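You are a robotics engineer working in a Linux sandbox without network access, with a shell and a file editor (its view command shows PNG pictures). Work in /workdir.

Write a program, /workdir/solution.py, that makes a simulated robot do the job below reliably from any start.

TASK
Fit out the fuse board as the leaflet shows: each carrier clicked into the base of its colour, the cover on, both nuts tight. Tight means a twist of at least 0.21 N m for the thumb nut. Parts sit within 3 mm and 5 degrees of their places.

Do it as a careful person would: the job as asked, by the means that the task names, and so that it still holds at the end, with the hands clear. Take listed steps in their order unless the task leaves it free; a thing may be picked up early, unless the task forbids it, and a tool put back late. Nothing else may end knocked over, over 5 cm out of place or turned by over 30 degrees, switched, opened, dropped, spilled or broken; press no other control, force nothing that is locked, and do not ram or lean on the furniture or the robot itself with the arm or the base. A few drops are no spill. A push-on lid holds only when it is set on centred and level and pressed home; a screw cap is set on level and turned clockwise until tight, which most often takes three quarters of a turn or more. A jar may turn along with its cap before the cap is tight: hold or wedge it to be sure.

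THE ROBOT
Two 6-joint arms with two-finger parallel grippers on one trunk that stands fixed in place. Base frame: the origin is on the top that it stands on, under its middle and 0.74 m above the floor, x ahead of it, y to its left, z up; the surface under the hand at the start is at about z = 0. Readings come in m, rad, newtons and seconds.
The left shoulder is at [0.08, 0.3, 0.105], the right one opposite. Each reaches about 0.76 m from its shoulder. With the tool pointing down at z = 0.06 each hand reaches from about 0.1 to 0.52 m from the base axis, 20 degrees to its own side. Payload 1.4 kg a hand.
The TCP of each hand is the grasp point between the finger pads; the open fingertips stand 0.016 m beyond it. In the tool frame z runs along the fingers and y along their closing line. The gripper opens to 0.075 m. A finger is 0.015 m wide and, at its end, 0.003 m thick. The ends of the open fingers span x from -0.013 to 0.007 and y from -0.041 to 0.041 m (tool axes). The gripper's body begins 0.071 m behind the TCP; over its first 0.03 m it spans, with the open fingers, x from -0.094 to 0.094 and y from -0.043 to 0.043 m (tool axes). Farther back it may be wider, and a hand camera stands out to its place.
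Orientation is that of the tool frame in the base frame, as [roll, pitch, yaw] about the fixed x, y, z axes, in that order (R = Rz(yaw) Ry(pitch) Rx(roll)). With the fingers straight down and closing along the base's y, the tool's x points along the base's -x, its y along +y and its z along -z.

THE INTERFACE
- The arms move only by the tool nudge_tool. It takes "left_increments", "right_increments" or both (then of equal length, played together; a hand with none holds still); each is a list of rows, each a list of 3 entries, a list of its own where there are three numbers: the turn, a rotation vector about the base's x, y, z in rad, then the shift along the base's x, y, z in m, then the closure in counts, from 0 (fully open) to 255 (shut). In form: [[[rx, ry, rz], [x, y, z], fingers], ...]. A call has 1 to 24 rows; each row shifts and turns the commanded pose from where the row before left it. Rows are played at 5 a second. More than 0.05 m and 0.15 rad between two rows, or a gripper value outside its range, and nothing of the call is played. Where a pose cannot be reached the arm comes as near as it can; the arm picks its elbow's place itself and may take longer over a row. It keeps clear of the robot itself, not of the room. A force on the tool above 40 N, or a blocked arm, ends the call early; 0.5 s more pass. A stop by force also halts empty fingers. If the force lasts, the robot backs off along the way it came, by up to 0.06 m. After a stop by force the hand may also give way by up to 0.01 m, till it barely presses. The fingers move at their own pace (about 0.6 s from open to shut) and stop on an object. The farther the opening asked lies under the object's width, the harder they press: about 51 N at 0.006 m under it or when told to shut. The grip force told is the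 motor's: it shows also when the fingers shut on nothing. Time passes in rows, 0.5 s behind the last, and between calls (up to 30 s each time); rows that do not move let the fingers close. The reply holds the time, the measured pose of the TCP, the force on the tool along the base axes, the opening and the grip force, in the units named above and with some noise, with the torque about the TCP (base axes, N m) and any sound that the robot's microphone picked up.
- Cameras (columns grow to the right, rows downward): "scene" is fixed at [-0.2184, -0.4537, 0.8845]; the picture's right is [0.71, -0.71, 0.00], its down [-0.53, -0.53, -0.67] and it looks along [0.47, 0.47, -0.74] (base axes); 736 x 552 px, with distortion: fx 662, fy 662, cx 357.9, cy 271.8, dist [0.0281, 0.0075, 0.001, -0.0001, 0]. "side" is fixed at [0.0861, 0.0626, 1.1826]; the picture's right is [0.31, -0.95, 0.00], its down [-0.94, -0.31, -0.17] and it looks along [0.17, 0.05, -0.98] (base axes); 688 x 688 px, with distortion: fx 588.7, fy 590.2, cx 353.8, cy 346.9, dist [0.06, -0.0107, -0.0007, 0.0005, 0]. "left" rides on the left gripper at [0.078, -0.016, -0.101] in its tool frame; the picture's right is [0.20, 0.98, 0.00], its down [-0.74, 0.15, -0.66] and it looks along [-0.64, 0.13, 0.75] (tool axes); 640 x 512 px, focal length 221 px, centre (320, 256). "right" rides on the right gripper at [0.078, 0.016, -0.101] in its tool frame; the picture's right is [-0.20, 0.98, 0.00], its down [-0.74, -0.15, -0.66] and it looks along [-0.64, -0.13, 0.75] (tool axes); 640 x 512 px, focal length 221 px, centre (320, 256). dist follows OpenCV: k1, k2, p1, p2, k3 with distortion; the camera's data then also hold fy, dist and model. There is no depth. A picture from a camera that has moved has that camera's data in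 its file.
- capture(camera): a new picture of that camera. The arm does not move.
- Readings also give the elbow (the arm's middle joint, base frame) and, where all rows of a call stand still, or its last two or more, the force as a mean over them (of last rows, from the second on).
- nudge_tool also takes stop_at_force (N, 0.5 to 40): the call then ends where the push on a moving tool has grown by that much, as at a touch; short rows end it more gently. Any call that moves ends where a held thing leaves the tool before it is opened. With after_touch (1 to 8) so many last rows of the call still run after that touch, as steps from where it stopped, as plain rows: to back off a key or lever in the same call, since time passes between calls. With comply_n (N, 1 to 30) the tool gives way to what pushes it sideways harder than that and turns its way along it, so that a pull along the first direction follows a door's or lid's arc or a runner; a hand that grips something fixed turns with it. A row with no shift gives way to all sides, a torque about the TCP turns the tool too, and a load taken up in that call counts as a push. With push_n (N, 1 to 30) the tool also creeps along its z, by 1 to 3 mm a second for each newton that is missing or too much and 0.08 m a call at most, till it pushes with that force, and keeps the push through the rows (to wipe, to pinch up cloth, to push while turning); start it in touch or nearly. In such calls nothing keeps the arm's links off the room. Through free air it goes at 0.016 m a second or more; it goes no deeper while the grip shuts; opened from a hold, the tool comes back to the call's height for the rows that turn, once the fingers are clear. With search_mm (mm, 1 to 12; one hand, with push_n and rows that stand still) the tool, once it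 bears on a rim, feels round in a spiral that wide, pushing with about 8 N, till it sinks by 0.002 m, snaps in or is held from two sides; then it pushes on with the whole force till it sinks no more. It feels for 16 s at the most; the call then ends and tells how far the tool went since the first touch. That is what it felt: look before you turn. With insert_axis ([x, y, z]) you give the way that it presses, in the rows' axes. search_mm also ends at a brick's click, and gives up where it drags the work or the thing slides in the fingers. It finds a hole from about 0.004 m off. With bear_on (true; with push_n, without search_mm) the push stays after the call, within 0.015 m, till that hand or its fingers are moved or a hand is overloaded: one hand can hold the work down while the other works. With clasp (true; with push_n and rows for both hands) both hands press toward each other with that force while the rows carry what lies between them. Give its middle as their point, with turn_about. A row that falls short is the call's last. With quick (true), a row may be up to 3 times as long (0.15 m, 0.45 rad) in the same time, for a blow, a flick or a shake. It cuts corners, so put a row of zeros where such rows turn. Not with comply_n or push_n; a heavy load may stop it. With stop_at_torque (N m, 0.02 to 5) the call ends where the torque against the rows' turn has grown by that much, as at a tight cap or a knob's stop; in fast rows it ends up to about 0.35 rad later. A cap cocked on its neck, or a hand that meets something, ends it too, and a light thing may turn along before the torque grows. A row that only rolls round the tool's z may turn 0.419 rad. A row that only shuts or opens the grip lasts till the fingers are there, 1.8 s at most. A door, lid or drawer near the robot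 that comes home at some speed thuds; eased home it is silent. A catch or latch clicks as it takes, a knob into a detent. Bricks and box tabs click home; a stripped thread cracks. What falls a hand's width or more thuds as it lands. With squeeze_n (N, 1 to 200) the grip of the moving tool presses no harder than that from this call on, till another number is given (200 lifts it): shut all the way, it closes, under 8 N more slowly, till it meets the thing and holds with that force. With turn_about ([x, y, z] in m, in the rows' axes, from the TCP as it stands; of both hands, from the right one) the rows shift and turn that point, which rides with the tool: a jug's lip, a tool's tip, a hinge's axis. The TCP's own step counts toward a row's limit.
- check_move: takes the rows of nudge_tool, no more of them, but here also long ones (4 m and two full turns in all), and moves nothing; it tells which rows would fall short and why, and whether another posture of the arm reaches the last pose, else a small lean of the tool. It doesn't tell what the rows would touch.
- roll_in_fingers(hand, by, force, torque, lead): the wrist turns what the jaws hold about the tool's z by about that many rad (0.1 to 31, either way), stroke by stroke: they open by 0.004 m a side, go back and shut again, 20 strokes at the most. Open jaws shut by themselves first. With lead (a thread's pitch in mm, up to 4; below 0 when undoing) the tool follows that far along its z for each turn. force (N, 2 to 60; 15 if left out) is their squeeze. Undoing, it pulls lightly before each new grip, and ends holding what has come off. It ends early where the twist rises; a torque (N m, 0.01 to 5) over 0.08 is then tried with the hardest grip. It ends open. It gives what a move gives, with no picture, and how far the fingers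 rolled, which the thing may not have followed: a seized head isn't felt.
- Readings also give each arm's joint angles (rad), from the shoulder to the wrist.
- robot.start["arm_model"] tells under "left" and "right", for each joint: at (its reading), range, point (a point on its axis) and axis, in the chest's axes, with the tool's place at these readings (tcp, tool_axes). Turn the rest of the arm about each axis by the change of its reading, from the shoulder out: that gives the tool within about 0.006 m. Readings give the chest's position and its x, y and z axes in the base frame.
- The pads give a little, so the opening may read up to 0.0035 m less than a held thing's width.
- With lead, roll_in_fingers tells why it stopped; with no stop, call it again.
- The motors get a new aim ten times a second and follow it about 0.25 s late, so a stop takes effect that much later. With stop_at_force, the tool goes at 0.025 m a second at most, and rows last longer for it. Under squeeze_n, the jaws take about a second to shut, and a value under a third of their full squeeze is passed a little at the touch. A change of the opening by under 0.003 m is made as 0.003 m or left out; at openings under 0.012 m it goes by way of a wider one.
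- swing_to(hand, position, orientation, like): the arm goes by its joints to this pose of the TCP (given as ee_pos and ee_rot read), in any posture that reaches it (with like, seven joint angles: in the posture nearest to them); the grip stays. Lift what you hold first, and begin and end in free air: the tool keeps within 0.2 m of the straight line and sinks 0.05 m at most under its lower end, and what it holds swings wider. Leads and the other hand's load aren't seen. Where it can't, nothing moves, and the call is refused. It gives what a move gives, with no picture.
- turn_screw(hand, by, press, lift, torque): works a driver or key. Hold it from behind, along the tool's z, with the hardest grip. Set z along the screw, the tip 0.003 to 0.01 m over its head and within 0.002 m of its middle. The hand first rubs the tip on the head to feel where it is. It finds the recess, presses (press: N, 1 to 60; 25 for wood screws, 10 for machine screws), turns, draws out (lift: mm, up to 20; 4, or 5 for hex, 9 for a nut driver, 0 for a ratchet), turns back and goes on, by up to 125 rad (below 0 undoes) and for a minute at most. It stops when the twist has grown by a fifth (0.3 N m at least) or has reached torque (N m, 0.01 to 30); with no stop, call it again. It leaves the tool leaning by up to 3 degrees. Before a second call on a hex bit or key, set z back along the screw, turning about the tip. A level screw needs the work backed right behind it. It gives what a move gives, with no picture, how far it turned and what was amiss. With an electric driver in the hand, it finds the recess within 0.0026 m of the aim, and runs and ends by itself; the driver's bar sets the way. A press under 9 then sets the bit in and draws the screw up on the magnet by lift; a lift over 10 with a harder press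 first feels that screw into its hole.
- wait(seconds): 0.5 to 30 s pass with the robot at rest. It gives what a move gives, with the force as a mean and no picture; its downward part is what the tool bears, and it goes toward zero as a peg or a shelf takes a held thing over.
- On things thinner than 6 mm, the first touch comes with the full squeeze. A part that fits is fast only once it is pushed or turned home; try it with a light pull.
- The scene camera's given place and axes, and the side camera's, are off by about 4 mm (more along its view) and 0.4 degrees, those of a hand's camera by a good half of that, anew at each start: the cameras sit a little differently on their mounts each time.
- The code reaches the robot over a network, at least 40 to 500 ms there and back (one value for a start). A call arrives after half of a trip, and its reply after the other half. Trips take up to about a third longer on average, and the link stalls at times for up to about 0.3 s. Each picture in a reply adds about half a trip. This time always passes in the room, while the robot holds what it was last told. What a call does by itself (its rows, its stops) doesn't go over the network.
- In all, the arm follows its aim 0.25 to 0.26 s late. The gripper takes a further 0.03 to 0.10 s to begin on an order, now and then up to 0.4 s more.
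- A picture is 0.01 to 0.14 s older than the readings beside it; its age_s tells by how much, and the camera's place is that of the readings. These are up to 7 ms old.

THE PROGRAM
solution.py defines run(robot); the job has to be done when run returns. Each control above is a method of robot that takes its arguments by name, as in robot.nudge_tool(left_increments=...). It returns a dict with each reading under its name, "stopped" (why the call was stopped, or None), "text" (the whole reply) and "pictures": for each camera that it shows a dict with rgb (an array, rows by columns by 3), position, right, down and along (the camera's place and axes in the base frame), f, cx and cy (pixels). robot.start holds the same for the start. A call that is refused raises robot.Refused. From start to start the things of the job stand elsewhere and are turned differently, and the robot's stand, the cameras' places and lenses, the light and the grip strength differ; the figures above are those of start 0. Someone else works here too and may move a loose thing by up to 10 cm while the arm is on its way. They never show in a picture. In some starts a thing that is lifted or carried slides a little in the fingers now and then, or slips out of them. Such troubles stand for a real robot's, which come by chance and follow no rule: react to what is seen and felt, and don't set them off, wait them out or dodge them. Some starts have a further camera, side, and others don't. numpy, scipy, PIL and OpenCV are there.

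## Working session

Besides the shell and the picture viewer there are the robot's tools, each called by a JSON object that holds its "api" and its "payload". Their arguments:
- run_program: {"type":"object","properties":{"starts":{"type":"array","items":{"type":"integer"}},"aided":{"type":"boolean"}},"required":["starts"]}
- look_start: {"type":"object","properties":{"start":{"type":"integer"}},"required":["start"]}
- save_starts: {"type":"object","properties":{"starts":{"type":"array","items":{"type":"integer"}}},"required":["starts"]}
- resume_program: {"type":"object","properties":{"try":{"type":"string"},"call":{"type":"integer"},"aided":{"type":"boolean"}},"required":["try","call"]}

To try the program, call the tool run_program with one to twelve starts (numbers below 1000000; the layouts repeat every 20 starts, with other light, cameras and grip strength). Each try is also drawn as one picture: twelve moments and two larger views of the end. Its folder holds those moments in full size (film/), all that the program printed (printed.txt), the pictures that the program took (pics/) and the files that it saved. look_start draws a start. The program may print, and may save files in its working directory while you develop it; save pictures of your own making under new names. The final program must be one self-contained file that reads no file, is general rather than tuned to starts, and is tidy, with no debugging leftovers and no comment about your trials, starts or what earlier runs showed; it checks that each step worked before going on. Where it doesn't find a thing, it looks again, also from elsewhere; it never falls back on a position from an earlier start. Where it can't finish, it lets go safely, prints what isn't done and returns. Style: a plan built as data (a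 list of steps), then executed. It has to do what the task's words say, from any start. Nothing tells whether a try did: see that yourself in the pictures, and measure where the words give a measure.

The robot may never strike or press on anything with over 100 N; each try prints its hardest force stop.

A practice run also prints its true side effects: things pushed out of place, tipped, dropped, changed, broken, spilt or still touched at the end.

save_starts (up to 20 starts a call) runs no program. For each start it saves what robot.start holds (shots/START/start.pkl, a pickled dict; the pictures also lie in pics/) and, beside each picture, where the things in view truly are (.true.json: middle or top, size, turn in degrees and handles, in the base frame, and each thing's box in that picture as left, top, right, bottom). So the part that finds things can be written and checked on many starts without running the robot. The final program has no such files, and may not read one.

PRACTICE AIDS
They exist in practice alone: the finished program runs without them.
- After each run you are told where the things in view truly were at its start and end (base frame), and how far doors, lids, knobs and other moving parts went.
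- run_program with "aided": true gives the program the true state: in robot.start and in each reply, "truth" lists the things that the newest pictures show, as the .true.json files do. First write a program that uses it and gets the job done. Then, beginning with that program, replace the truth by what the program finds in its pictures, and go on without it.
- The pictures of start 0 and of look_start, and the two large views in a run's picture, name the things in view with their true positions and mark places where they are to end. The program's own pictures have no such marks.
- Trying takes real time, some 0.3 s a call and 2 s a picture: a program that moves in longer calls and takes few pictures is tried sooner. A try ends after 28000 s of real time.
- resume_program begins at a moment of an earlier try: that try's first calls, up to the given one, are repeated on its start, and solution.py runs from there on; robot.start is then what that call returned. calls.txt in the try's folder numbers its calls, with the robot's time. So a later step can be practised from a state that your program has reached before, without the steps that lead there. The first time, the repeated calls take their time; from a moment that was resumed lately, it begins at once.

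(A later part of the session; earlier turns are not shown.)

```bash
cd /workdir/dev; cat src/h_world.py; ls ../runs | tail -12; cat ../runs/037_start242/out.txt | cut -c1-220 | head -130
```

```text
# ---------------------------------------------------------------------------- the bench as it is known

class World:
    """The arms, the board and the things that have been seen; it knows where there is room."""
    BEFORE_LOOKING = join(box((0.13, 1), (-1, 1), (0, 0.07)), box((0.52, 1), (-1, 1), (0, 1)))
    BODY_ROOM = 0.018
    TRAVEL_ROOMS = 0.025, 0.016, 0.01

    def __init__(self, robot):
        self.robot = robot
        self.calibration = Calibration()
        self.arms = [Arm(robot, name, self.calibration) for name in SIDES]
        self.things, self.eyes, self.lost_at, self.fitted = [], [], [], {}
        self.unseen = self.BEFORE_LOOKING[:1]
        self.random = np.random.default_rng(0)

    @property
    def board(self):
        return self.calibration.board()

    def other(self, arm):
        return self.arms[self.arms[0] is arm]

    def fixed_solids(self):
        if self.calibration.board_guess is None:
            return self.BEFORE_LOOKING
        return moved(self.board, join(BOARD.solids, bench_solids()))

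    def thing_solids(self, without=()):
        return join(*[thing.solids for thing in self.things if thing not in without])

    def scenery(self, arm, without=()):
        """All that an arm could run into, but for the arms, its own load and the table."""
        plate, column = foot_solids(-arm.side)
        robot = join([plate], grown(join([column], MAST), self.BODY_ROOM))
        return join(self.fixed_solids(), self.unseen, self.thing_solids([arm.load, *without]), robot)

    def obstacles(self, arm, without=(), other_q=None):
        return join(self.scenery(arm, without), self.other(arm).solids(other_q))

    def screens(self, arm, without=()):
        """What may hide something from a hand's camera, but for the board and the hand itself."""
        other = self.other(arm)
        return join(moved(self.board, bench_solids()), self.thing_solids(without), MAST, foot_solids(1), foot_solids(-1),
                    grown(other.solids(), -0.002))

    def resting_places(self, supports):
        """Points on the bench and on these things where a loose thing may lie."""
        bench = grid((-0.02, 0.75), self.board[1, 3] + np.array([-0.64, 0.64]), 0.005)
        bench = bench[distances(put(inv(self.board), bench), box(*PANEL[:2], (-1, 1))) > 0]
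        tops = [put(thing.pose, grid(xs, ys, 0.005) + (0, 0, zs[1])) for thing in supports for xs, ys, zs in thing.kind.boxes[:1]]
        return np.concatenate([bench, *tops])

    def is_complete(self):
        """Whether all things of the job are known."""
        colours = [thing.colour for thing in self.things]
        return {'cream', 'dark'} <= set(colours) and all(colours.count(colour) >= 2 for colour in (*COLOURS, 'brass'))

    def notice(self, view, screens):
        """Bring the list of things up to date with a picture: the big ones first, as they hide small ones."""
        eye = view.pose[:3, 3]
        self.eyes.append(eye)
        for wanted in ([(HOLDER, 'dark'), (COVER, 'cream')], [(NUT, 'brass')] + [(BODY, colour) for colour in COLOURS]):
            sought = [thing for thing in self.things if thing.loose and thing.colour in [colour for _, colour in wanted]]
            firm = [thing.solids for thing in self.things
                    if not thing.loose or thing.kind in (HOLDER, COVER) and thing not in sought]
            solids = join(screens, moved(self.board, BOARD.solids), *firm)
            places = self.resting_places([thing for thing in self.things if thing.kind is HOLDER and thing not in sought])
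            seen = [self.enter(sighting, view, solids)
                    for sighting in sightings(view, wanted, places[norm(places - eye, axis=1) < 0.6], solids)]
            for thing in sought:
                if thing not in seen and thing in self.things:
                    self.miss(thing, view, join(solids, self.thing_solids([thing])))

    def enter(self, sighting, view, solids):
        """List a sighting, as a thing that is known already or as a new one."""
        single = sighting.kind in (COVER, HOLDER)
        rivals = [thing for thing in self.things if thing.loose and (
            thing.kind is sighting.kind if single else norm(thing.middle - sighting.middle) < 0.028)]
        thing = next((thing for thing in rivals if thing.colour == sighting.colour), sighting)
        thing.seen_at(sighting.pose, view, solids)
        if thing is sighting and any(rival.clarity > thing.clarity for rival in rivals):
            return None
        self.things = [thing] + [other for other in self.things if other not in rivals and not (
            single and other.loose and hidden(other.eye, other.middle[None], thing.solids)[0])]
        return thing

    def miss(self, thing, view, solids):
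        """A picture that should show a thing does not: doubt it if its edges are gone, strike it out if its colour is too."""
        clarity = thing.clarity_in(view, solids)
        around = thing.middle + np.c_[circle(0.03, 8), np.zeros(8)]
        if clarity > min(0.5, 0.7 * thing.clarity) and view.shows(around).all():
            found = thing.fit_in(view, solids, 4, 2, 1, 4)
            if found.support < 0.72:
                thing.clarity *= 0.7
                if found.colour < 0.3 or thing.clarity < 0.2:
                    self.things.remove(thing)

    def lose(self, thing):
        """Strike out a thing that is gone, and note where to look for it first."""
        if thing in self.things:
            self.things.remove(thing)
        self.lost_at = [thing.middle * (1, 1, 0) + (0, 0, 0.03)] * 3

    def room(self, arm, q, solids, opening, load=NO_BALLS):
        """How near the arm, its hand and the balls of a load come to anything, at these joint readings."""
        offsets, seat = self.calibration.errors(arm.side, q)
        links = link_poses(arm.side, q + offsets)
        hand = put_balls(links[-1] @ seat, np.r_[hand_balls(arm.side, round(opening / MM)), load])
        balls = np.concatenate([hand, arm_balls(arm.side, q + offsets)], -2)
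        return np.minimum.reduce([clearance(balls, join(solids, TABLE)), clearance(hand, foot_solids(arm.side, plate=0.05)),
                                  clearance(put_balls(inv(links[1]), hand), UPPER_ARM)])

    def route(self, arm, goal, solids, wanted_room):
        """Postures to pass on the way to these joint readings: the shortest free way among random ones, if any."""
        def room(q):
            return self.room(arm, q, solids, arm.opening, arm.load_balls())

        def free(a, b):
            path = np.linspace(a, b, int(abs(b - a).max() / 0.04) + 3)
            tips = tool_pose(arm.side, path)[:, :3, 3]
            needed = [end_room - MM + 10 * wanted_room * norm(tips - tip, axis=1) for end_room, tip in zip(end_rooms, end_tips)]
            needed = np.minimum(np.minimum(*needed), wanted_room)
            return all((room(path[k::3]) >= needed[k::3]).all() for k in (1, 2, 0))

        ends = np.array([arm.q, goal])
        end_rooms, end_tips = room(ends), tool_pose(arm.side, ends)[:, :3, 3]
        if free(*ends):
            return [goal]
        rises = shift(z=np.array([[0.025], [0.05], [0.08], [0.12]]))
        tools = tool_pose(arm.side, np.linspace(*ends, 4))
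        raised = joints_for(arm.side, np.r_[rises @ tools, tools @ inv(rises)]).reshape(-1, 6)
        scattered = self.random.uniform(ends.min(0), ends.max(0), (80, 6)) + self.random.normal(0, 0.25, (80, 6))
        scattered[::2, 1:4] = self.random.normal((-0.1, 1.6, 1.1), 0.25, (40, 3))
        stops = np.r_[raised, scattered, self.random.normal(ends, 0.2, (30, 2, 6)).reshape(-1, 6)]
        stops = stops[slack(stops) > 0.03]
        stops = np.r_[ends, stops[room(stops) > 0.6 * wanted_room]]
        places = np.c_[stops, 8 * tool_pose(arm.side, stops)[:, :3, 3]]
        cost, checked = norm(places[:, None] - places, axis=2) + 0.5, set()
        for _ in range(200):
            way, before = [0], dijkstra(cost, indices=1, return_predecessors=True)[1]
            while way[-1] != 1 and before[way[-1]] >= 0:
                way.append(before[way[-1]])
            if way[-1] != 1:
                break
            for leg in zip(way, way[1:]):
                if leg not in checked and not free(*stops[list(leg)]):
                    cost[leg] = cost[leg[::-1]] = np.inf
                    break
                checked.add(leg)
            else:
                return list(stops[way[1:]])
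        return []

    def travel(self, arm, goal):
        """Take an arm, and what it holds, through free air to these joint readings."""
        if slack(goal) < -0.02:
            raise Trouble('a pose is out of reach')
        arm.find_aim()
        routes = (self.route(arm, goal, self.obstacles(arm), room) for room in self.TRAVEL_ROOMS)
        stops = next(filter(None, routes), None)
        if not stops:
            raise Trouble('there is no free way')
        for stop in stops:
            arm.glide(stop)
036_start238
036_start239
037_start240
037_start242
037_start245
037_start246
037_start247
037_start248
037_start250
037_start253
037_start255
037_start256
board [ 0.4346 -0.0643] -2.472784142804732 178.0 ['cover', 'black base', 'white base', 'blue carrier', 'red carrier', 'nut', 'black carrier', 'green carrier', 'red base', 'yellow base', 'blue base', 'green base', 'nut', 
== the red base t=178 call 66 cpu 86
  pick red base [ 0.301 -0.052  0.011] le12:0.77
  loca 72#29 bf1 s0.96 c0.95 n115 [ 0.279  -0.0688  0.0113]  base [0.277, -0.061, 0.012] y-12.0 t0
  meas 78#30 bf1 94/94/94 hold [-0.27 -0.09  1.18  0.1  -0.2  -0.14] w51.1 rel [-156.1   -9.4   34.3]  base [0.276, -0.059, 0.035] y-11.0 t1
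  meas 81#31 bf1 95/96/96 hold [-0.19 -0.15  1.32 -0.05 -0.89 -0.25] w51.1 rel [-209.1  141.2   50.3]  base [0.224, 0.092, 0.051] y-113.0 t2
  pick red base [0.228 0.085 0.012] ls18:0.89
  loca 90#33 bf1 s0.86 c0.95 n99 [0.2307 0.0867 0.0101]  base [0.222, 0.092, 0.012] y-114.0 t0
  meas 95#34 bf1 87/85/84 hold [-0.78  0.09 -2.01 -0.22  0.06 -0.33] w21.1 rel [-210.6  142.4   39.2]  base [0.221, 0.093, 0.041] y-114.0 t1
== the red base t=237 call 95 cpu 101
  meas 98#35 bf1 88/88/88 hold [-0.84  0.32 -1.95  0.44 -0.19  0.03] w21.1 rel [-1.3 97.  81.6]  base [0.43, 0.047, 0.083] y-91.0 t1
  meas 101#36 bf1 86/86/86 hold [-1.15  0.32 -1.5  -0.07 -0.24  0.12] w21.1 rel [ 0.1 99.4 60.6]  base [0.431, 0.049, 0.062] y-89.0 t11
  offs 1.6 -1.6 0.4
  loca 109#37 bf1 s0.91 c0.96 n88 [0.4386 0.0344 0.0423]  base [0.433, 0.047, 0.044] y-90.0 t0
  offs 0.6 -1.7 1.1
== the white base t=260 call 109 cpu 104
  pick white base [0.325 0.402 0.011] ls18:0.97
  loca 116#39 bf0 s0.75 c1.00 n117 [0.3273 0.4069 0.0112]  base [0.304, 0.41, 0.012] y-81.0 t0
  meas 121#40 bf0 62/62/64 hold [-0.56 -0.07 -1.15 -0.06  1.07  0.09] w21.1 rel [-127.7  463.7   39.7]  base [0.302, 0.41, 0.039] y-81.0 t1
== the white base t=280 call 121 cpu 110
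  meas 124#41 bf1 82/81/81 hold [-0.24 -0.2  -1.64 -0.03  1.37  0.22] w21.1 rel [-1.  58.3 81.7]  base [0.431, 0.008, 0.083] y-90.0 t1
  meas 127#42 bf1 77/77/81 hold [-0.25 -0.08 -1.61 -0.1   1.52 -0.06] w21.1 rel [ 0.1 57.8 60.6]  base [0.432, 0.008, 0.062] y-91.0 t10
  offs 2.4 -1.9 0.2
  loca 133#43 bf1 s0.94 c1.00 n84 [ 0.4365 -0.0041  0.0431]  base [0.433, 0.009, 0.044] y-90.0 t0
  offs 0.5 -0.9 0.2
== the yellow base t=305 call 133 cpu 116
  pick yellow base [0.094 0.164 0.011] rs24:0.86
   [160 370s] right hand out of reach, approached as far as the arm can: row 3 (row 3: the arm would meet the robot's body; short by 0.009 m and 0.017 rad)
!!the yellow base: the right hand was stopped
line 2238, in attempt <line 2253, in fit <line 2100, in seat <line 2051, in enter <line 2348, in fetch <line 1841, in fetch <line 1852, in take <line 1907, in pick_up <line 1915, in close_in <line 1004, in move <line 999
== the yellow base t=375 call 164 cpu 145
  pick yellow base [0.093 0.165 0.012] re42:0.85
  loca 171#54 bf0 s0.90 c1.00 n118 [0.0854 0.1652 0.0143]  base [0.082, 0.166, 0.012] y-57.0 t0
   [172 395s] right hand out of reach, approached as far as the arm can: row 1 (row 1: the arm would meet the robot's body; short by 0.006 m and 0.017 rad)
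   [174 397s] right hand out of reach, approached as far as the arm can: row 1 (row 1: the arm would meet the robot's body; short by 0.005 m and 0.017 rad)
   [176 399s] right hand out of reach, approached as far as the arm can: row 1 (row 1: the arm would meet the robot's body; short by 0.008 m and 0.017 rad)
   [178 400s] right hand out of reach, approached as far as the arm can: row 1 (row 1: the arm would meet the robot's body; short by 0.004 m and 0.017 rad)
!!the yellow base: the right hand was stopped
line 2238, in attempt <line 2253, in fit <line 2100, in seat <line 2051, in enter <line 2348, in fetch <line 1841, in fetch <line 1852, in take <line 1907, in pick_up <line 1926, in close_in <line 1004, in move <line 999
== the yellow base t=404 call 181 cpu 153
  pick yellow base [0.085 0.165 0.014] rs30:0.43
   [188 428s] right hand out of reach, approached as far as the arm can: row 4 (row 4: the arm would meet the robot's body; short by 0.01 m and 0.0 rad)
!!the yellow base: the right hand was stopped
line 2238, in attempt <line 2253, in fit <line 2100, in seat <line 2051, in enter <line 2348, in fetch <line 1841, in fetch <line 1852, in take <line 1907, in pick_up <line 1915, in close_in <line 1004, in move <line 999
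== the yellow base t=431 call 191 cpu 165
  pick yellow base [0.093 0.165 0.013] rLs12:0.59
   [197 443s] right hand out of reach, approached as far as the arm can: row 5 (row 5: the arm would meet the robot's body; short by 0.008 m and 0.0 rad)
  loca 199#57 bf1 s0.92 c1.00 n96 [0.0926 0.1653 0.012 ]  base [0.082, 0.166, 0.012] y-57.0 t0
   [200 445s] right hand out of reach, approached as far as the arm can: row 1 (row 1: the arm would meet the robot's body; short by 0.007 m and 0.0 rad)
!!the yellow base: the right hand was stopped
line 2238, in attempt <line 2253, in fit <line 2100, in seat <line 2051, in enter <line 2348, in fetch <line 1841, in fetch <line 1852, in take <line 1907, in pick_up <line 1924, in close_in <line 1025, in settle <line 1
== the yellow base t=448 call 203 cpu 171
  pick yellow base [0.093 0.165 0.012] ls0:0.64
   [211 474s] left hand out of reach, approached as far as the arm can: row 4 (row 4: the arm would meet the robot's body; short by 0.01 m and 0.0 rad)
!!the yellow base: the left hand was stopped
line 2238, in attempt <line 2253, in fit <line 2100, in seat <line 2051, in enter <line 2348, in fetch <line 1841, in fetch <line 1852, in take <line 1907, in pick_up <line 1915, in close_in <line 1004, in move <line 999
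== the green base t=477 call 214 cpu 178
  pick green base [0.249 0.001 0.011] rs18:0.97
  loca 222#60 bf1 s0.88 c0.95 n127 [ 0.2539 -0.0069  0.0105]  base [0.25, 0.0, 0.012] y-86.0 t0
  meas 228#61 bf1 81/81/81 hold [ 0.21 -0.06  0.03  0.24 -0.06 -0.15] w21.1 rel [-183.4   47.3   37.8]  base [0.248, -0.002, 0.039] y-86.0 t1
== the green base t=504 call 228 cpu 183
  meas 231#62 bf1 87/86/86 hold [ 0.19 -0.11  0.12  0.08 -0.07 -0.18] w21.1 rel [ -0.5 -18.5  79.3]  base [0.431, -0.068, 0.081] y-90.0 t1
  meas 234#63 bf1 81/78/80 hold [ 0.2  -0.12 -0.   -0.04 -0.16 -0.29] w21.1 rel [  0.3 -17.2  61.7]  base [0.431, -0.067, 0.063] y-89.0 t10
  offs 3.0 -2.9 0.3
  loca 242#64 bf1 s0.91 c0.96 n83 [ 0.4348 -0.0838  0.0423]  base [0.433, -0.07, 0.044] y-90.0 t0
  offs 1.6 -1.7 0.9
== the black base t=526 call 242 cpu 187
  pick black base [0.368 0.16  0.011] ls12:0.95
  loca 250#66 bf1 s0.87 c0.75 n100 [0.3736 0.1632 0.0122]  base [0.363, 0.174, 0.012] y-121.0 t0
  meas 255#67 bf1 83/83/85 hold [ 0.02 -0.14  0.12  0.22 -0.25  0.03] w21.1 rel [-71.6 224.8  38. ]  base [0.361, 0.175, 0.038] y-121.0 t1
  meas 258#68 bf1 85/85/88 hold [-0.27 -0.08  0.72  0.14  0.06 -0.01] w21.1 rel [-231.5   43.3   47.4]  base [0.201, -0.006, 0.047] y-127.0 t1
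  pick black base [ 0.205 -0.015  0.012] rs18:0.97
!!the black base: the black base is not where it was
line 2238, in attempt <line 2253, in fit <line 2100, in seat <line 2051, in enter <line 2348, in fetch <line 1841, in fetch <line 1852, in take <line 1901, in pick_up <line 1448, in inspect <
== the black base t=578 call 268 cpu 196
  pick black base [ 0.162 -0.281  0.011] rLx0:0.32
  pick black base [ 0.163 -0.281  0.011] rLx0:0.32
  pick black base [ 0.156 -0.293  0.001] NONE
  pick nut [ 0.198 -0.215  0.008] rs12:0.95
  loca 965#376 bf1 s0.79 c1.00 n84 [ 0.198  -0.2148  0.0072] b nut [0.203, -0.211, 0.008] y-160.0 t0
  meas 970#377 bf1 89/88/89 hold [-0.87  0.02 -2.39  0.18 -0.24 -0.01] w28.3 rel [-230.4 -160.9   36.7] b nut [0.202, -0.212, 0.037] y-161.0 t0
  meas 973#378 bf1 87/87/87 hold [-0.91 -0.12 -2.35  0.09 -0.23 -0.01] w28.3 rel [-176.1  100.6   46.6] b nut [0.256, 0.049, 0.048] y-161.0 t1
  pick black base [ 0.156 -0.293  0.001] rLe-36:0.06
  pick black base [ 0.156 -0.293  0.001] rLe-36:0.06
  pick black base [ 0.156 -0.293  0.001] rLe-36:0.06
  pick black base [ 0.156 -0.293  0.001] rLe-36:0.06
  pick black base [ 0.156 -0.293  0.001] rLe-36:0.06
  pick black base [0.099 0.239 0.011] NONE
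  pick yellow base [0.092 0.168 0.013] re36:0.86
  loca 1781#732 bf0 s0.86 c1.00 n119 [0.0878 0.1655 0.0142]  base [0.082, 0.166, 0.012] y-57.0 t0
   [1784 4222s] right hand out of reach, approached as far as the arm can: row 1 (row 1: the arm would meet the robot's body; short by 0.009 m and 0.017 rad)
   REFUSED swing_to it found no way there; nothing moved
   [1785 4223s] right hand out of reach, approached as far as the arm can: row 1 (row 1: the arm would meet the robot's body; short by 0.005 m and 0.017 rad)
   REFUSED swing_to it found no way there; nothing moved
!!the black base: the right hand was stopped
line 2238, in attempt <line 2253, in fit <line 2100, in seat <line 2051, in enter <line 2348, in fetch <line 1841, in fetch <line 1850, in take <line 1890, in make_room <line 1907, in pick_up <line 1926, in close_in <lin
   REFUSED swing_to it found no way there; nothing moved
   [1788 4227s] right hand out of reach, approached as far as the arm can: row 1 (row 1: the arm would meet the robot's body; short by 0.004 m and 0.0 rad)
== the black base t=4227 call 1788 cpu 1791
   REFUSED swing_to it found no way there; nothing moved
  pick black base [ 0.152 -0.258  0.011] rLs0:0.29
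!!the black base: the black base is not where it was
line 2238, in attempt <line 2253, in fit <line 2100, in seat <line 2051, in enter <line 2348, in fetch <line 1841, in fetch <line 1852, in take <line 1901, in pick_up <line 1448, in inspect <
== the black base t=4432 call 1872 cpu 1876
  pick black base [ 0.156 -0.293  0.001] rLe-36:0.06
  pick black base [ 0.162 -0.279  0.011] rLx0:0.30
  pick black base [ 0.157 -0.292  0.001] rLx0:0.05
  pick black base [ 0.157 -0.292  0.001] rLx0:0.06
  pick black base [ 0.151 -0.256  0.011] rLx0:0.31
  pick black base [ 0.158 -0.279 -0.   ] rLx0:0.17
  loca 3120#1313 bf0 s0.72 c0.81 n89 [ 0.1579 -0.2912  0.0042] rrier [0.173, -0.276, 0.011] y-157.0 t90
  meas 3127#1314 bf0 28/90/90 hold [-7.59  0.47 -0.22  0.27 -0.3   0.12] w23.4 rel [-265.3 -244.4   37.9] rrier [0.173, -0.283, 0.041] y22.0 t75
  meas 3132#1315 bf0 88/89/88 hold [-7.67  0.37 -0.05 -0.02 -0.33  0.05] w23.2 rel [-218.7  168.6   49.6] rrier [0.221, 0.114, 0.053] y-14.0 t90
  pick black base [0.225 0.114 0.011] re12:0.61
  pick black base [0.232 0.12  0.001] lx12:0.48
  loca 3687#1558 bf1 s0.77 c0.84 n123 [0.2341 0.1133 0.0058] rrier [0.219, 0.113, 0.011] y83.0 t90
!!the black base: the fingers did not shut on the black base
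line 2238, in attempt <line 2253, in fit <line 2100, in seat <line 2051, in enter <line 2348, in fetch <line 1841, in fetch <line 1852, in take <line 1907, in pick_up <line 1933, in close_in <
== the black base t=8932 call 3698 cpu 3892
!!the black base: no black base was found
line 2238, in attempt <line 2253, in fit <line 2100, in seat <line 2051, in enter <line 2348, in fetch <line 1841, in fetch <line 1847, in take <line 1491, in find <
== the blue base t=9261 call 3833 cpu 4037
  pick blue base [0.103 0.015 0.011] ls48:0.74
  loca 3840#1619 bf0 s0.89 c0.98 n97 [0.093  0.0119 0.0139]  base [0.093, 0.011, 0.012] y-43.0 t0
  meas 3848#1620 bf0 60/93/91 hold [-2.5  -0.07 -1.21 -0.12  0.3   0.14] w21.1 rel [-345.3   63.4   41.2]  base [0.092, 0.012, 0.039] y-42.0 t0
== the blue base t=9292 call 3848 cpu 4047
  meas 3851#1621 bf1 82/85/82 hold [-1.67 -0.31 -2.29  0.11  0.3   0.02] w21.1 rel [   0.  -103.9   79.1]  base [0.434, -0.154, 0.079] y90.0 t0
  meas 3856#1622 bf1 79/81/82 hold [-1.4  -0.4  -2.65 -0.12  0.32  0.12] w21.1 rel [  -0.9 -101.8   55.8]  base [0.434, -0.152, 0.056] y89.0 t10
  offs 1.9 -1.5 1.1
  loca 3864#1623 bf1 s0.87 c0.98 n82 [ 0.4314 -0.1627  0.0433]  base [0.433, -0.148, 0.044] y90.0 t0
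```

```bash
cd /workdir/dev; cat src/f_arm.py src/j_planning.py
```

```text
# ---------------------------------------------------------------------------- moving an arm

class Trouble(Exception):
    """A step went wrong; it may be tried again."""


def read_pose(reply, name):
    pose = shift(*reply[f'{name}_ee_pos'])
    pose[:3, :3] = Rotation.from_euler('xyz', reply[f'{name}_ee_rot']).as_matrix()
    return pose


class Arm:
    """One arm. Goals are true poses; the aim is what the motors were last told, which friction keeps ahead."""
    BACKLASH = np.array([0.14, 0, 0, 0, 0.08, 0.06]) * DEG
    FRICTION = np.array([0.35, 0.58, 0.52, 0.55, 0.5, 0.36]) * DEG
    STICKING = 0.17 * DEG
    GENTLE_STEP = 0.04
    STIFFNESS = np.array([80, 80, 80, 10, 10, 10])

    def __init__(self, robot, name, calibration):
        self.robot, self.name, self.side, self.calibration = robot, name, SIDES[name], calibration
        self.reply = robot.start
        self.aim, self.aim_known = read_pose(self.reply, name), False
        self.mount = self.find_mount(robot.start['pictures'][name])
        self.q = joints_for(self.side, self.aim)
        self.parked = posture(self.side, -10 * DEG, 0.2, 0.2, 22 * DEG)
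        self.told, self.drag, self.bias = np.array([self.q, np.zeros(6)]), np.zeros(6), np.zeros(6)
        self.closure = self.tries = 0
        self.load = self.hold = self.held_by = None
        self.heard = ''

    @property
    def pose(self):
        return self.calibration.hand(self.side, self.q)

    @property
    def opening(self):
        return self.reply[f'{self.name}_width']

    @property
    def holds_on(self):
        return self.opening > self.held_by.width - 0.006

    def find_mount(self, picture):
        """The camera's pose on the tool: as it is given, corrected by where the fingers show."""
        given = inv(self.aim) @ camera_pose(picture)
        fingers = fit(View(picture, given), fingers_shape(self.opening), np.eye(4), spread(2.3, 0.25))
        return inv(fingers.pose) @ given if fingers.support > 0.6 else given

    def solids(self, q=None):
        q = self.q if q is None else q
        offsets, seat = self.calibration.errors(self.side, q)
        return arm_solids(self.side, q + offsets, self.opening, seat)

    def load_balls(self):
        return self.load.kind.balls(self.hold) if self.load else NO_BALLS

    def call(self, control, **arguments):
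        self.reply = getattr(self.robot, control)(**arguments)
        self.heard += self.reply['text']
        motors = joints_for(self.side, read_pose(self.reply, self.name))
        self.q = np.clip(self.q, motors - self.BACKLASH, motors + self.BACKLASH)
        self.carry_load()
        return self.reply

    def carry_load(self):
        if self.load:
            self.load.pose = self.pose @ self.hold

    def find_aim(self):
        """After a stop the aim is only roughly known: set it anew, to where the hand is."""
        if not self.aim_known:
            try:
                here = read_pose(self.reply, self.name)
                self.call('swing_to', hand=self.name, position=list(self.reply[f'{self.name}_ee_pos']),
                          orientation=list(self.reply[f'{self.name}_ee_rot']),
                          like=list(self.reply[f'{self.name}_joint angles']))
                self.aim, self.aim_known = here, True
            except self.robot.Refused:
                pass

    def send(self, aims, **options):
        """Play these aims as rows; tells whether all of them were played."""
        rows, previous = [], self.aim
        for aim in aims:
            step = aim[:3, 3] - previous[:3, 3]
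            spin = Rotation.from_matrix(aim[:3, :3] @ previous[:3, :3].T).as_rotvec()
            count = int(max(norm(step) / 0.048, norm(spin) / 0.145)) + 1
            rows += [[list(spin / count), list(step / count), self.closure]] * count
            previous = aim
        for first in range(0, len(rows), 24):
            reply = self.call('nudge_tool', **{f'{self.name}_increments': rows[first:first + 24]}, **options)
            if reply['stopped'] or 'out of reach' in reply['text']:
                self.aim, self.aim_known = read_pose(reply, self.name), False
                return False
        self.aim = previous
        if 'push_n' in options or 'comply_n' in options:
            self.aim, self.aim_known = read_pose(self.reply, self.name), False
        return True

    def follow(self, path, leans=np.zeros((1, 6)), **options):
        """Go through these joint readings, each joint's aim ahead by its friction, and by its lean if it is to push."""
        if not np.isfinite(path).all():
            raise Trouble('a pose is out of reach')
        aims, self.told = [], np.array([path[-1], leans[-1]])
        for q, step in zip(path + leans, np.diff(path, axis=0, prepend=[self.q])):
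            self.drag = np.clip(self.drag + step / self.STICKING, -1, 1)
            aims.append(np.clip(q + self.bias + self.drag * self.FRICTION, LOWEST - 0.1, HIGHEST + 0.02))
        return self.send(tool_pose(self.side, np.array(aims)), **options)

    def straight_to(self, goal, pace):
        """The joint readings on a straight way, by so much a row at the most."""
        distance, angle = gap(self.pose, goal)
        return self.calibration.readings_for(self.side, line(self.pose, goal, int(max(distance, angle / 4) / pace) + 1))

    def run_free(self, path, **options):
        """Follow a path where nothing should be in the way, and learn from where it ends."""
        if self.follow(path, **options):
            self.bias = np.clip(self.bias + 0.2 * (path[-1] - self.q), -DEG, DEG)
        elif self.reply['stopped'] or gap(*tool_pose(self.side, np.array([path[-1], self.q])))[0] > 0.008:
            raise Trouble(f'the {self.name} hand was stopped')
        else:
            self.find_aim()

    def move(self, goal, pace=0.02, **options):
        self.run_free(self.straight_to(goal, pace), **options)

    def glide(self, goal):
        """Go to these joint readings by the joints, easing off and in."""
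        tips = tool_pose(self.side, np.linspace(self.q, goal, 9))
        distance, angle = (steps.sum() for steps in gap(tips[:-1], tips[1:]))
        count = min(int(max(distance / 0.03, angle / 0.09, abs(goal - self.q).max() / 0.09)) + 2, 48)
        shares = (1 - np.cos(np.arange(1, count + 1) * np.pi / count)) / 2
        self.bias *= 0.3
        self.run_free(self.q + shares[:, None] * (goal - self.q))

    def lift(self, height):
        """Go straight up, as far as that is within reach."""
        path = self.straight_to(shift(z=height) @ self.pose, 0.008)
        self.run_free(np.r_[[self.q], path[slack(path) > -0.02]])

    def settle(self, goal, within=1.2 * MM, tries=3):
        for _ in range(tries):
            distance, angle = gap(self.pose, goal)
            if distance < within and angle < 8 * within:
                break
            self.move(goal, pace=0.008)

    def press(self, stages, **options):
        """Use the soft joints as a spring. A stage is a pose, the force to push with, its point, and so many rows."""
        rows = [self.told]
        for goal, force, point, count in stages:
            q = self.calibration.readings_for(self.side, goal)
            links = link_poses(self.side, q)
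            lean = joint_torques(links, put(links[-1] @ inv(goal), point), force) / self.STIFFNESS
            count = max(count, np.nan_to_num(abs(q - rows[-1][0]).max() / self.GENTLE_STEP))
            rows += list(np.linspace(rows[-1], (q, lean), int(count) + 1)[1:])
        return self.follow(*np.swapaxes(rows[1:], 0, 1), **options)

    def relax(self):
        """Stop pushing, and stay."""
        self.find_aim()
        self.drag *= 0
        self.follow(np.array([self.q]))

    def grip(self, opening, force=None):
        """Open to this width or, with a force, close on what lies between the fingers."""
        self.closure = int(np.clip(round(255 * (1 - opening / FULL_OPENING)), 0, 255))
        self.send([self.aim], squeeze_n=force or 200)

    def view_from(self, pose, opening, picture=None):
        """What the hand's camera takes in with the tool at this pose."""
        own_solids = moved(inv(self.mount), grown(hand_solids(opening), 2 * MM))
        return View(picture or self.robot.start['pictures'][self.name], pose @ self.mount, own_solids)

    def picture(self):
        return self.view_from(self.pose, self.opening, self.robot.capture(camera=self.name)['pictures'][self.name])



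# ---------------------------------------------------------------------------- choosing grips

@dataclass(eq=False)
class Grip:
    """A way to hold a thing, in the thing's frame: the tool's pose over one of its faces.

    In a final grip the thing can be fitted; one that passes on leaves room for the other hand's final grip.
    """
    face: np.ndarray
    pitch: float
    tool: np.ndarray
    depth: float
    width: float
    final: bool
    passes_on: bool

    @property
    def up(self):
        return self.face[:3, 2]

    def leaning(self, angle):
        """The tool's pose if it comes leaning to one side; the thing lines up as the fingers shut."""
        pad, rise = put(self.tool, PAD), self.width / 2 * abs(angle)
        return along(pad + rise * self.up) @ twist(np.r_[0, 0, 0, angle * self.face[:3, 0]]) @ along(-pad) @ self.tool


def grips_over(face, top, depth, width, final=True, passes_on=False):
    """Grips at all pitches. A face has z outward and y along the closing line; the fingertips reach so deep under its top."""
    for pitch in np.arange(-36, 61, 6) * DEG:
        tool = tool_down(0, pitch)
        pad, *tips = put(tool, [PAD, (-FINGER_FRONT, 0, 0.016), (FINGER_FRONT, 0, 0.016)])
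        tool = face @ shift(-pad[0], 0, top - depth - min(tip[2] for tip in tips)) @ tool
        yield Grip(face, pitch, tool, depth, width, final, passes_on)


def block_grips(size, depth_from_top):
    """By the sides, by the ends or, with a finger between a carrier's blades, by the top and the bottom."""
    for face in twist(np.c_[np.zeros((24, 3)), Rotation.create_group('O').as_rotvec()]).round():
        _, width, height = abs(size @ face[:3, :3])
        from_top, (by_ends, by_sides, _) = face[2, 2] == 1, face[:3, 1] != 0
        if by_ends or by_sides:
            yield from grips_over(face, height / 2, depth_from_top if from_top else 0.0175, width,
                                  from_top and by_sides, by_ends and not from_top)
        elif face[1, 2]:
            for depth in (0.014, 0.009):
                yield from (grip for grip in grips_over(face, height / 2, depth, width, False) if grip.pitch >= 0)


HALF_TURNS = turn('z', np.array([0, np.pi]))
ALL_ROUND = turn('z', np.arange(0, 360, 15) * DEG)
GRIPS = {
    BASE: list(block_grips(BASE_SIZE, 0.012)),
    CARRIER: list(block_grips(CARRIER_SIZE, 0.0175)),
    NUT: [grip for face in ALL_ROUND for grip in grips_over(face, NUT_HEIGHT / 2, 0.0125, 2 * NUT_RADIUS)],
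    COVER: [grip for face in HALF_TURNS @ turn('z', np.pi / 2) for grip in grips_over(face, HANDLE[2][1], 0.014, 2 * HANDLE[0][1])],
}


@dataclass
class Pick:
    """How to take a thing, and how easy that is: 1 with room and reach to spare, 0 with none."""
    ease: float
    arm: Arm = None
    grip: Grip = None
    lean: float = None
    opening: float = None


@dataclass
class HandOver:
    """Where and how the other hand takes the thing over."""
    pose: np.ndarray
    taker: Arm
    grip: Grip
    opening: float


def way_in(tool, up, rises=(0.005, 0.017, 0.03, 0.03, 0.025), backs=(0, 0, 0, 0.02, 0.05)):
    """The tool's poses on its way to a grip, from just short of it out to where the hand first looks."""
    lifts = along(np.array(rises)[:, None] * np.array(up)[..., None, :])
    return lifts @ tool[..., None, :, :] @ shift(z=-np.array(backs))


def way_down(tool, height):
    """The tool's poses on the way down to where it sets a thing, from just short of that up to this height."""
    return way_in(tool, (0, 0, 1), np.linspace(0.005, height, 3), (0, 0, 0))


class Planner:
    """Finds how a thing can get to its place: in one grip, by way of the other hand, or laid down on the way."""
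    SPARE_ROOM = 0.008
    SPARE_SLACK = 0.2
    GOOD = 0.5
    LEAST = 0.1

    def __init__(self, world, thing, step=None, mishaps=()):
        self.world, self.thing, self.step, self.mishaps = world, thing, step, mishaps
        self.grips = GRIPS[thing.kind]
        self.solids = {arm: world.obstacles(arm, [thing], world.other(arm).parked) for arm in world.arms}
        for name in ('final_ease', 'onward', 'ease_from_spot'):
            setattr(self, name, functools.cache(getattr(self, name)))

    def reach(self, arm, paths):
        """The readings along paths of tool poses, and how easily the arm reaches them."""
        q = self.world.calibration.readings_for(arm.side, paths)
        return q, np.minimum(slack(q).min(-1) / self.SPARE_SLACK, 1)

    def space(self, arm, q, opening, spare=SPARE_ROOM):
        return ramp(self.world.room(arm, q, self.solids[arm], opening).min(), -0.003, spare)

    def opening_for(self, arm, q, grip):
        """The ease of taking a thing along these readings, and the opening that is best for it."""
        best = -np.inf, None
        for opening in np.minimum(grip.width + np.array([0.022, 0.016, 0.011]), FULL_OPENING):
            ease = min((opening - grip.width) / 0.018, 1)
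            if ease > best[0]:
                best = max(best, (min(ease, self.space(arm, q, opening)), opening), key=first)
        return best

    def fitting_eases(self, arm, tool, width):
        """For each of the ways round that the thing may sit, how easily an arm fits it with its tool so on it."""
        q, reach = self.reach(arm, way_down(self.step.places(self.world) @ tool, self.step.hover))
        return np.array([min(ease, self.space(arm, path, width + 0.004, spare=0.004)) if ease > 0 else 0
                         for path, ease in zip(q, reach)])

    def final_ease(self, arm, pitch):
        """How easily an arm fits the thing, held at this pitch; it sees best at a moderate one."""
        grip = next(grip for grip in self.grips if grip.final and grip.pitch == pitch)
        sight = (1 - 0.5 * abs(pitch - 20 * DEG)) * ramp(pitch, 66 * DEG, 36 * DEG)
        return sight * self.fitting_eases(arm, grip.tool, grip.width).max()

    def onward(self, arm, grip):
        """How easily the thing gets to its place from this grip, and the hand-over that it takes for that."""
        best = self.final_ease(arm, grip.pitch) if grip.final else 0, None
        if grip.passes_on:
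            taker = self.world.other(arm)
            finals = [(self.final_ease(taker, final.pitch), final) for final in self.grips if final.final]
            for ease, final in sorted(finals, key=first, reverse=True)[:8]:
                if ease > best[0] + 0.1:
                    meeting_ease, hand_over = self.meeting(arm, grip, taker, final)
                    best = max(best, (0.95 * min(ease, meeting_ease), hand_over), key=first)
        return best

    def meeting(self, giver, given, taker, taken):
        """The best place in the air for one hand to take the thing from the other."""
        opening, coming = taken.width + 0.022, way_in(taken.tool, taken.up)
        leaving = given.tool @ shift(z=-np.array([0, 0.015, 0.03, 0.05]))
        apart = min(clearance(put_balls(poses, hand_balls(arm.side, round(width / MM))),
                              moved(tool, join(hand_solids(other_width), wrist_solids(-arm.side)))).min()
                    for arm, poses, width, tool, other_width in ((taker, coming, opening, given.tool, given.width),
                                                                 (giver, leaving, given.width, taken.tool, taken.width)))
        best, random, count = (0, None), np.random.default_rng(0), 3000
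        if apart < 0.003:
            return best
        spots = along(random.uniform((0.2, -0.15, 0.07), (0.42, 0.15, 0.25), (count, 3)))
        yaw, pitch, roll = random.uniform((-40, -30, -60), (130, 80, 60), (count, 3)).T * DEG
        poses = spots @ tool_down(-taker.side * yaw, pitch) @ turn('x', roll) @ inv(taken.tool)
        slacks = np.minimum(slack(joints_for(giver.side, poses @ given.tool)), slack(joints_for(taker.side, poses @ taken.tool)))
        for pose in poses[np.argsort(poses[:, 2, 3] - np.minimum(slacks, 0.3) - poses[:, 0, 3] / 2)[:24]]:
            (giving, reach), (taking, reach_too) = self.reach(giver, pose @ leaving), self.reach(taker, pose @ coming)
            ease = min(reach, reach_too, apart / self.SPARE_ROOM)
            for arm, q, other, other_q in ((giver, giving, taker, taking[0]), (taker, taking, giver, giving[0])):
                if ease > best[0] + 0.05:
                    solids = join(self.world.scenery(arm, [self.thing]), other.solids(other_q)[:3])
                    ease = min(ease, ramp(self.world.room(arm, q, solids, opening).min(), 0.015, 0.035))
            if ease > best[0] + 0.05:
                best = ease, HandOver(pose, taker, taken, opening)
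        return best

    def best_pick(self, pose, onward, leans=(0,)):
        """The easiest way to take the thing from this pose and to go on with it."""
        ways, offers = [(grip, lean) for grip in self.grips if pose[2, :3] @ grip.up > 0.6 for lean in leans], []
        paths = pose @ way_in(np.array([grip.leaning(lean) for grip, lean in ways]), [grip.up for grip, _ in ways])
        for arm in self.world.arms:
            for (grip, lean), path, q, reach in zip(ways, paths, *self.reach(arm, paths)):
                tried = sum(who is arm and np.less(gap(tool, path[0]), (0.04, 0.25)).all() for who, tool in self.mishaps)
                liking = (0.5 ** tried * (1 - 0.2 * abs(grip.pitch - 15 * DEG) - 2 * abs(lean))
                          * ramp(grip.depth, 0.005, 0.012))
                offers.append((reach, liking, arm, grip, lean, q))
        best = Pick(0)
        for reach, liking, arm, grip, lean, q in sorted(offers, key=lambda offer: -offer[0] * offer[1]):
            needed = (best.ease + 0.04) / liking
            if reach > needed and (onward != self.onward or grip.final or grip.passes_on):
                space, opening = self.opening_for(arm, q, grip)
                if space > needed:
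                    rest, _ = onward(arm, grip)
                    if rest > needed:
                        best = Pick(liking * min(reach, space, rest), arm, grip, lean, opening)
        return best

    def spots(self):
        """Free places on the bench where the thing could lie, and a bound on how easy it is to go on from each."""
        thing, world, count = self.thing, self.world, 1200
        rests = QUARTER_TURNS if thing.is_block else np.eye(4)[None]
        rests = shift(z=-put(rests, thing.kind.points)[..., 2].min(1)) @ rests
        x, y, yaw = world.random.uniform((0.12, -0.45, -np.pi), (0.42, 0.45, np.pi), (count, 3)).T
        poses = shift(x, y) @ turn('z', yaw) @ rests[np.arange(count) % len(rests)]
        solids = join(world.scenery(world.arms[0], [thing]), foot_solids(1))
        free = distances(put(poses, thing.kind.points[::4]), solids).min(1)
        poses, bound = poses[free > 0.015], ramp(free, 0, 0.04)[free > 0.015]
        if self.step:
            reach = np.zeros(len(poses))
            for arm, grip in itertools.product(world.arms, self.grips[::2]):
                if grip.final and self.onward(arm, grip)[0] > self.LEAST or grip.passes_on and abs(grip.pitch) < 0.3 and any(
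                        self.final_ease(world.other(arm), other.pitch) > self.LEAST for other in self.grips if other.final):
                    slacks = slack(joints_for(arm.side, poses @ along(0.03 * grip.up) @ grip.tool)) / 0.3
                    reach = np.maximum(reach, np.minimum(slacks, 1 if grip.final else 0.8) * (poses[:, 2, :3] @ grip.up > 0.6))
            bound = np.minimum(bound, reach)
        on_blades = (poses[:, 2, 2] > 0.7) & (thing.kind is CARRIER)
        return poses, np.where(on_blades, 0.3, 1) * bound * (1 - 0.5 * norm(poses[:, :2, 3] - (0.28, world.board[1, 3] / 2), axis=1))

    def ease_from_spot(self, k):
        return self.best_pick(self.spots[0][k], self.onward).ease if self.step else 1

    def laying(self, arm, grip):
        """The best place for an arm to lay the thing down from this grip, and how easy that is."""
        (poses, bound), best, tool = self.spots, (0, None), grip.tool
        q, reach = self.reach(arm, way_down(poses @ tool, 0.04))
        bound = np.minimum(bound, reach) * ((poses @ tool)[:, 2, 2] < -0.45)
        for k in np.argsort(-bound)[:12]:
            if bound[k] > best[0] + 0.15:
                ease = min(bound[k], self.space(arm, q[k], grip.width + 0.012))
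                if ease > best[0] + 0.15:
                    best = max(best, (min(ease, self.ease_from_spot(k)), poses[k]), key=first)
        return best

    def rather(self, ease_by_laying, ease):
        """Whether the way by a place on the bench is worth its while."""
        return ease_by_laying > ease + 0.2 or ease < self.LEAST

    def pick(self):
        """The best way for the thing; with no step, the best way to lay it elsewhere."""
        best = self.best_pick(self.thing.pose, self.onward) if self.step else Pick(0)
        if best.ease < self.GOOD:
            other = self.best_pick(self.thing.pose, self.laying, (0,) if self.thing.kind is COVER else (0, -10 * DEG, 10 * DEG))
            if self.rather(other.ease, best.ease):
                return other
        return best
```

```bash
cd /workdir/dev; cat src/g_finding.py; ls ../runs/037_start242 | head; ls ../runs/037_start242/film; cat spy.py | head -120
```

```text
# ---------------------------------------------------------------------------- finding things

def grid(xs, ys, step):
    x, y = np.meshgrid(np.arange(*xs, step), np.arange(*ys, step))
    return np.c_[x.ravel(), y.ravel(), np.zeros(x.size)]


def likely_poses(view, shape, places, turns, solids, apart, count):
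    """The poses that lay the shape's spots best on its colour: its coloured middle over one of the
    places, turned in one of these ways. They come with their ratings, the best first."""
    spots = shape.spots[np.random.default_rng(0).permutation(len(shape.spots))[:120]]
    inside = spots[:, 3] > 0
    weights = np.where(inside, 1 / inside.sum(), -1 / max((~inside).sum(), 1))
    middles = put(turns, shape.middle)
    colour = cv2.GaussianBlur(view.colour_maps[shape.colour], (0, 0), 1.0)
    raised = places + (0, 0, middles[:, 2].mean())
    coloured = sample(cv2.dilate(colour, None), view.pixels(raised)) > 0.5
    places = places[coloured][view.shows(raised[coloured], solids)]
    if not len(places):
        return []
    poses = shift(*(places[:, None] - middles * (1, 1, 0)).T) @ turns[:, None]
    ratings = np.array([sample(colour, view.project(put(inv(view.pose) @ row, spots[:, :3]))) @ weights for row in poses])
    best_turn, best = ratings.argmax(0), ratings.max(0)
    found = []
    while len(found) < count and best.max() > 0.25:
        k = best.argmax()
        found.append((best[k], poses[best_turn[k], k]))
        best[norm(places - places[k], axis=1) < apart] = 0
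    return found


def find_board(view, solids):
    """The board's likeliest fit in a picture, wherever it stands before the robot."""
    turns = turn('z', np.arange(-45, 46, 3) * DEG)
    guesses = likely_poses(view, BOARD, grid((0.2, 0.7), (-0.5, 0.5), 0.008), turns, solids, 0.03, 6)
    fits = [fit(view, BOARD, pose, spread(10, (2, 2, 3)), solids) for _, pose in guesses]
    return max(fits, key=lambda found: found.support * min(found.count, 200) * found.colour, default=Fit(np.eye(4)))


QUARTER_TURNS = turn('x', np.arange(4) * 90 * DEG)


def mark_votes(view, pose, solids):
    """How well a picture bears out that a block is a base or a carrier, at each quarter turn about its length."""
    votes = np.zeros((2, 4))
    for (row, kind), quarters in itertools.product(enumerate((BASE, CARRIER)), range(4)):
        shape = kind.shape(None)
        found = fit(view, shape, pose @ QUARTER_TURNS[quarters], spread(1.5, 1.5), solids, search=False)
        marks = trace(view, replace(kind.marks, solids=shape.solids), found.pose, solids)
        if len(marks.points):
            offsets, strength = view.nearest_edges(marks.pixels, marks.normals, 1.5)
            votes[row, quarters] = (np.clip(strength / 0.18, 0, 1) * np.exp(-offsets ** 2) - 0.35).sum()
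    return votes


@dataclass(eq=False)
class Thing:
    """A thing on the bench, with the clarity and the eye of the picture that its pose is from."""
    kind: Kind
    colour: str
    pose: np.ndarray
    clarity: float = 0.0
    eye: np.ndarray = None
    votes: np.ndarray = field(default_factory=lambda: np.zeros((2, 4)))
    taken_for: Kind = None
    loose: bool = True

    def __str__(self):
        return f'{self.colour} {self.kind.name}' if self.is_block else self.kind.name

    @property
    def is_block(self):
        return self.colour in COLOURS

    @property
    def shape(self):
        return self.kind.shape(self.colour)

    @property
    def solids(self):
        return moved(self.pose, self.kind.solids)

    @property
    def middle(self):
        return put(self.pose, self.shape.middle)

    @property
    def foot(self):
        """The point under its origin at the level of its lowest face."""
        return self.pose[:3, 3] + (0, 0, (self.kind.points @ self.pose[2, :3].round()).min())

    def clarity_in(self, view, solids):
        shown = view.shows(put(self.pose, self.shape.coloured), solids).mean()
        return shown ** 3 * 0.2 / max(norm(self.middle - view.pose[:3, 3]), 0.2)

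    def fit_in(self, view, solids, across_mm, up_mm, tilt_deg, turn_deg, shape=None):
        doubt = spread((across_mm, across_mm, up_mm), (tilt_deg, tilt_deg, 0.01 if self.kind is NUT else turn_deg))
        return fit(view, shape or self.shape, self.pose, respread(doubt, shift(*-self.pose[:3, 3]) @ self.pose), solids)

    def chances(self):
        """For a block, its votes with what is usual: a base mostly stands and a carrier mostly lies."""
        ups = (self.pose @ QUARTER_TURNS)[:, 2, 2]
        return self.votes + 4 * np.array([ups > 0.7, abs(ups) < 0.7])

    def lead_as(self, kind):
        as_base, as_carrier = self.chances().max(1)
        return (as_base - as_carrier) * {BASE: 1, CARRIER: -1}.get(kind, 0)

    @property
    def lead(self):
        return np.diff(np.sort(self.chances().ravel()))[-1] if self.is_block else np.inf

    def decide(self):
        chances = self.chances() + 1000 * np.array([[self.taken_for is BASE], [self.taken_for is CARRIER]])
        row, quarters = np.unravel_index(chances.argmax(), (2, 4))
        self.kind, self.pose = (BASE, CARRIER)[row], self.pose @ QUARTER_TURNS[quarters]
        self.votes = np.roll(self.votes, -quarters, 1)

    def seen_at(self, pose, view, solids):
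        """Take in a sighting: its pose unless a clearer one is known, and what it tells of a block's kind."""
        if self.is_block:
            alike = pose @ np.r_[QUARTER_TURNS, turn('z', np.pi) @ QUARTER_TURNS]
            pose = alike[gap(self.pose, alike)[1].argmin()]
        clarity = replace(self, pose=pose).clarity_in(view, solids)
        if clarity > 0.8 * self.clarity or norm(pose[:3, 3] - self.pose[:3, 3]) > 0.015 / clarity:
            self.pose, self.clarity, self.eye = pose, clarity, view.pose[:3, 3]
        if self.is_block and self.lead < 25:
            self.votes = self.votes + mark_votes(view, pose, solids)
            self.decide()


def convincing(found, kind, expected=False):
    """Whether a fit is good enough; where a thing is expected, shade and glare may take the colour from it."""
    support, count, colour, support_if_expected = {
        NUT: (0.5, 18, 0.4, 0.64), COVER: (0.68, 200, 0.4, 0.52), HOLDER: (0.7, 100, 0.5, 0.7)}.get(kind, (0.58, 25, 0.5, 0.58))
    by_edges = expected and found.support > support_if_expected
    return found.count > count and (by_edges or found.support > support and found.colour > colour)


def sightings(view, wanted, places, solids):
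    """The things of these kinds and colours that a picture shows, resting on these places."""
    found, things, eye = [], [], view.pose[:3, 3]
    for kind, colour in wanted:
        rest = shift(z=-kind.points[:, 2].min())
        turns = rest[None] if kind is NUT else turn('z', np.arange(0, 180, 10) * DEG) @ rest
        for rating, pose in likely_poses(view, kind.shape(colour), places, turns, solids, 0.025, 9 if kind is COVER else 4):
            thing = Thing(kind, colour, pose)
            if rating > 0.38 and thing.clarity_in(view, solids) > 0.25:
                laid = thing.fit_in(view, solids, 4, 1.8, 0.7, 6)
                if convincing(laid, kind):
                    resting = shift(z=pose[2, 3] - laid.pose[2, 3]) @ laid.pose
                    found.append((laid.support + 0.5 * laid.colour, replace(thing, pose=resting)))
    for _, thing in sorted(found, key=lambda sighting: -sighting[0]):
        behind = eye + 1.2 * (thing.middle - eye)
        if not hidden(eye, behind[None], grown(join(*[other.solids for other in things]), 0.003))[0]:
            things.append(thing)
    return things
calls.txt
ck_109.pkl
ck_121.pkl
ck_133.pkl
ck_164.pkl
ck_1788.pkl
ck_181.pkl
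ck_1872.pkl
ck_191.pkl
ck_203.pkl
00_0s.png
01_116s.png
02_490s.png
03_936s.png
04_1759s.png
05_2681s.png
06_3675s.png
07_4521s.png
08_6164s.png
09_7576s.png
10_9799s.png
11_10502s.png

import traceback
def spy(cls,name,fmt):
    f=getattr(cls,name)
    def g(s,*a,**k):
        r=f(s,*a,**k); print(' ',name[:4],fmt(s,r,*a),flush=True); return r
    setattr(cls,name,g)
def truth_near(W,thing):
    T=RB.truth['things'] if isinstance(RB.truth,dict) else RB.truth
    if not T: return ''
    t=min(T,key=lambda t:norm(np.array(t['centre'])-thing.pose[:3,3])); return '%s %s y%s t%s'%(t['name'][-5:],t['centre'],t['yaw'],t['tilt'])
def dsc(p): return '%s%s%d:%.2f'%(p.arm.name[0]+'L'*bool(p.lean),'s' if p.grip.final else 'e' if p.grip.width>.04 else 'x',round(p.grip.pitch/DEG),p.ease) if p.arm else 'NONE'
_conv=convincing; LAST=[None]
def convincing(f,k,**o): LAST[0]=f; ALL.append(f); return _conv(f,k,**o)
ALL=[]
fq=lambda:'s%.2f c%.2f n%d'%(LAST[0].support,LAST[0].colour,LAST[0].count)
cap=lambda:'%d#%d'%(RB.n,sum(l[0]=='capture' for l in RB.log))
spy(Planner,'pick',lambda s,r:'%s %s %s'%(s.thing,s.thing.pose[:3,3].round(3),dsc(r)))
spy(Scout,'locate',lambda s,r,v,t,*a:'%s bf%d %s %s %s'%(cap(),v.board_found,fq(),t.pose[:3,3].round(4),truth_near(s.world,t)))
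spy(Scout,'measure_hold',lambda s,r,a,v:'%s bf%d %s hold %s w%.1f rel %s %s'%(cap(),v.board_found,'/'.join('%.0f'%(100*f.support) for f in ALL[-3:]),tw(untwist(a.hold@a.held_by.tool)),a.opening*1e3,(put(inv(s.world.board),a.load.pose[:3,3])*1e3).round(1),truth_near(s.world,a.load)))
spy(Fitter,'offset',lambda s,r,*a:'%.1f %.1f %.1f'%(r[0]*1e3,r[1]*1e3,r[2]/DEG))

_rec=Hands.recover
def rec(s): print(''.join(l for l in traceback.format_exc().splitlines(True) if 'File' in l).replace('  File "solution.py", ','').replace('\n',' <')); _rec(s)
Hands.recover=rec
```

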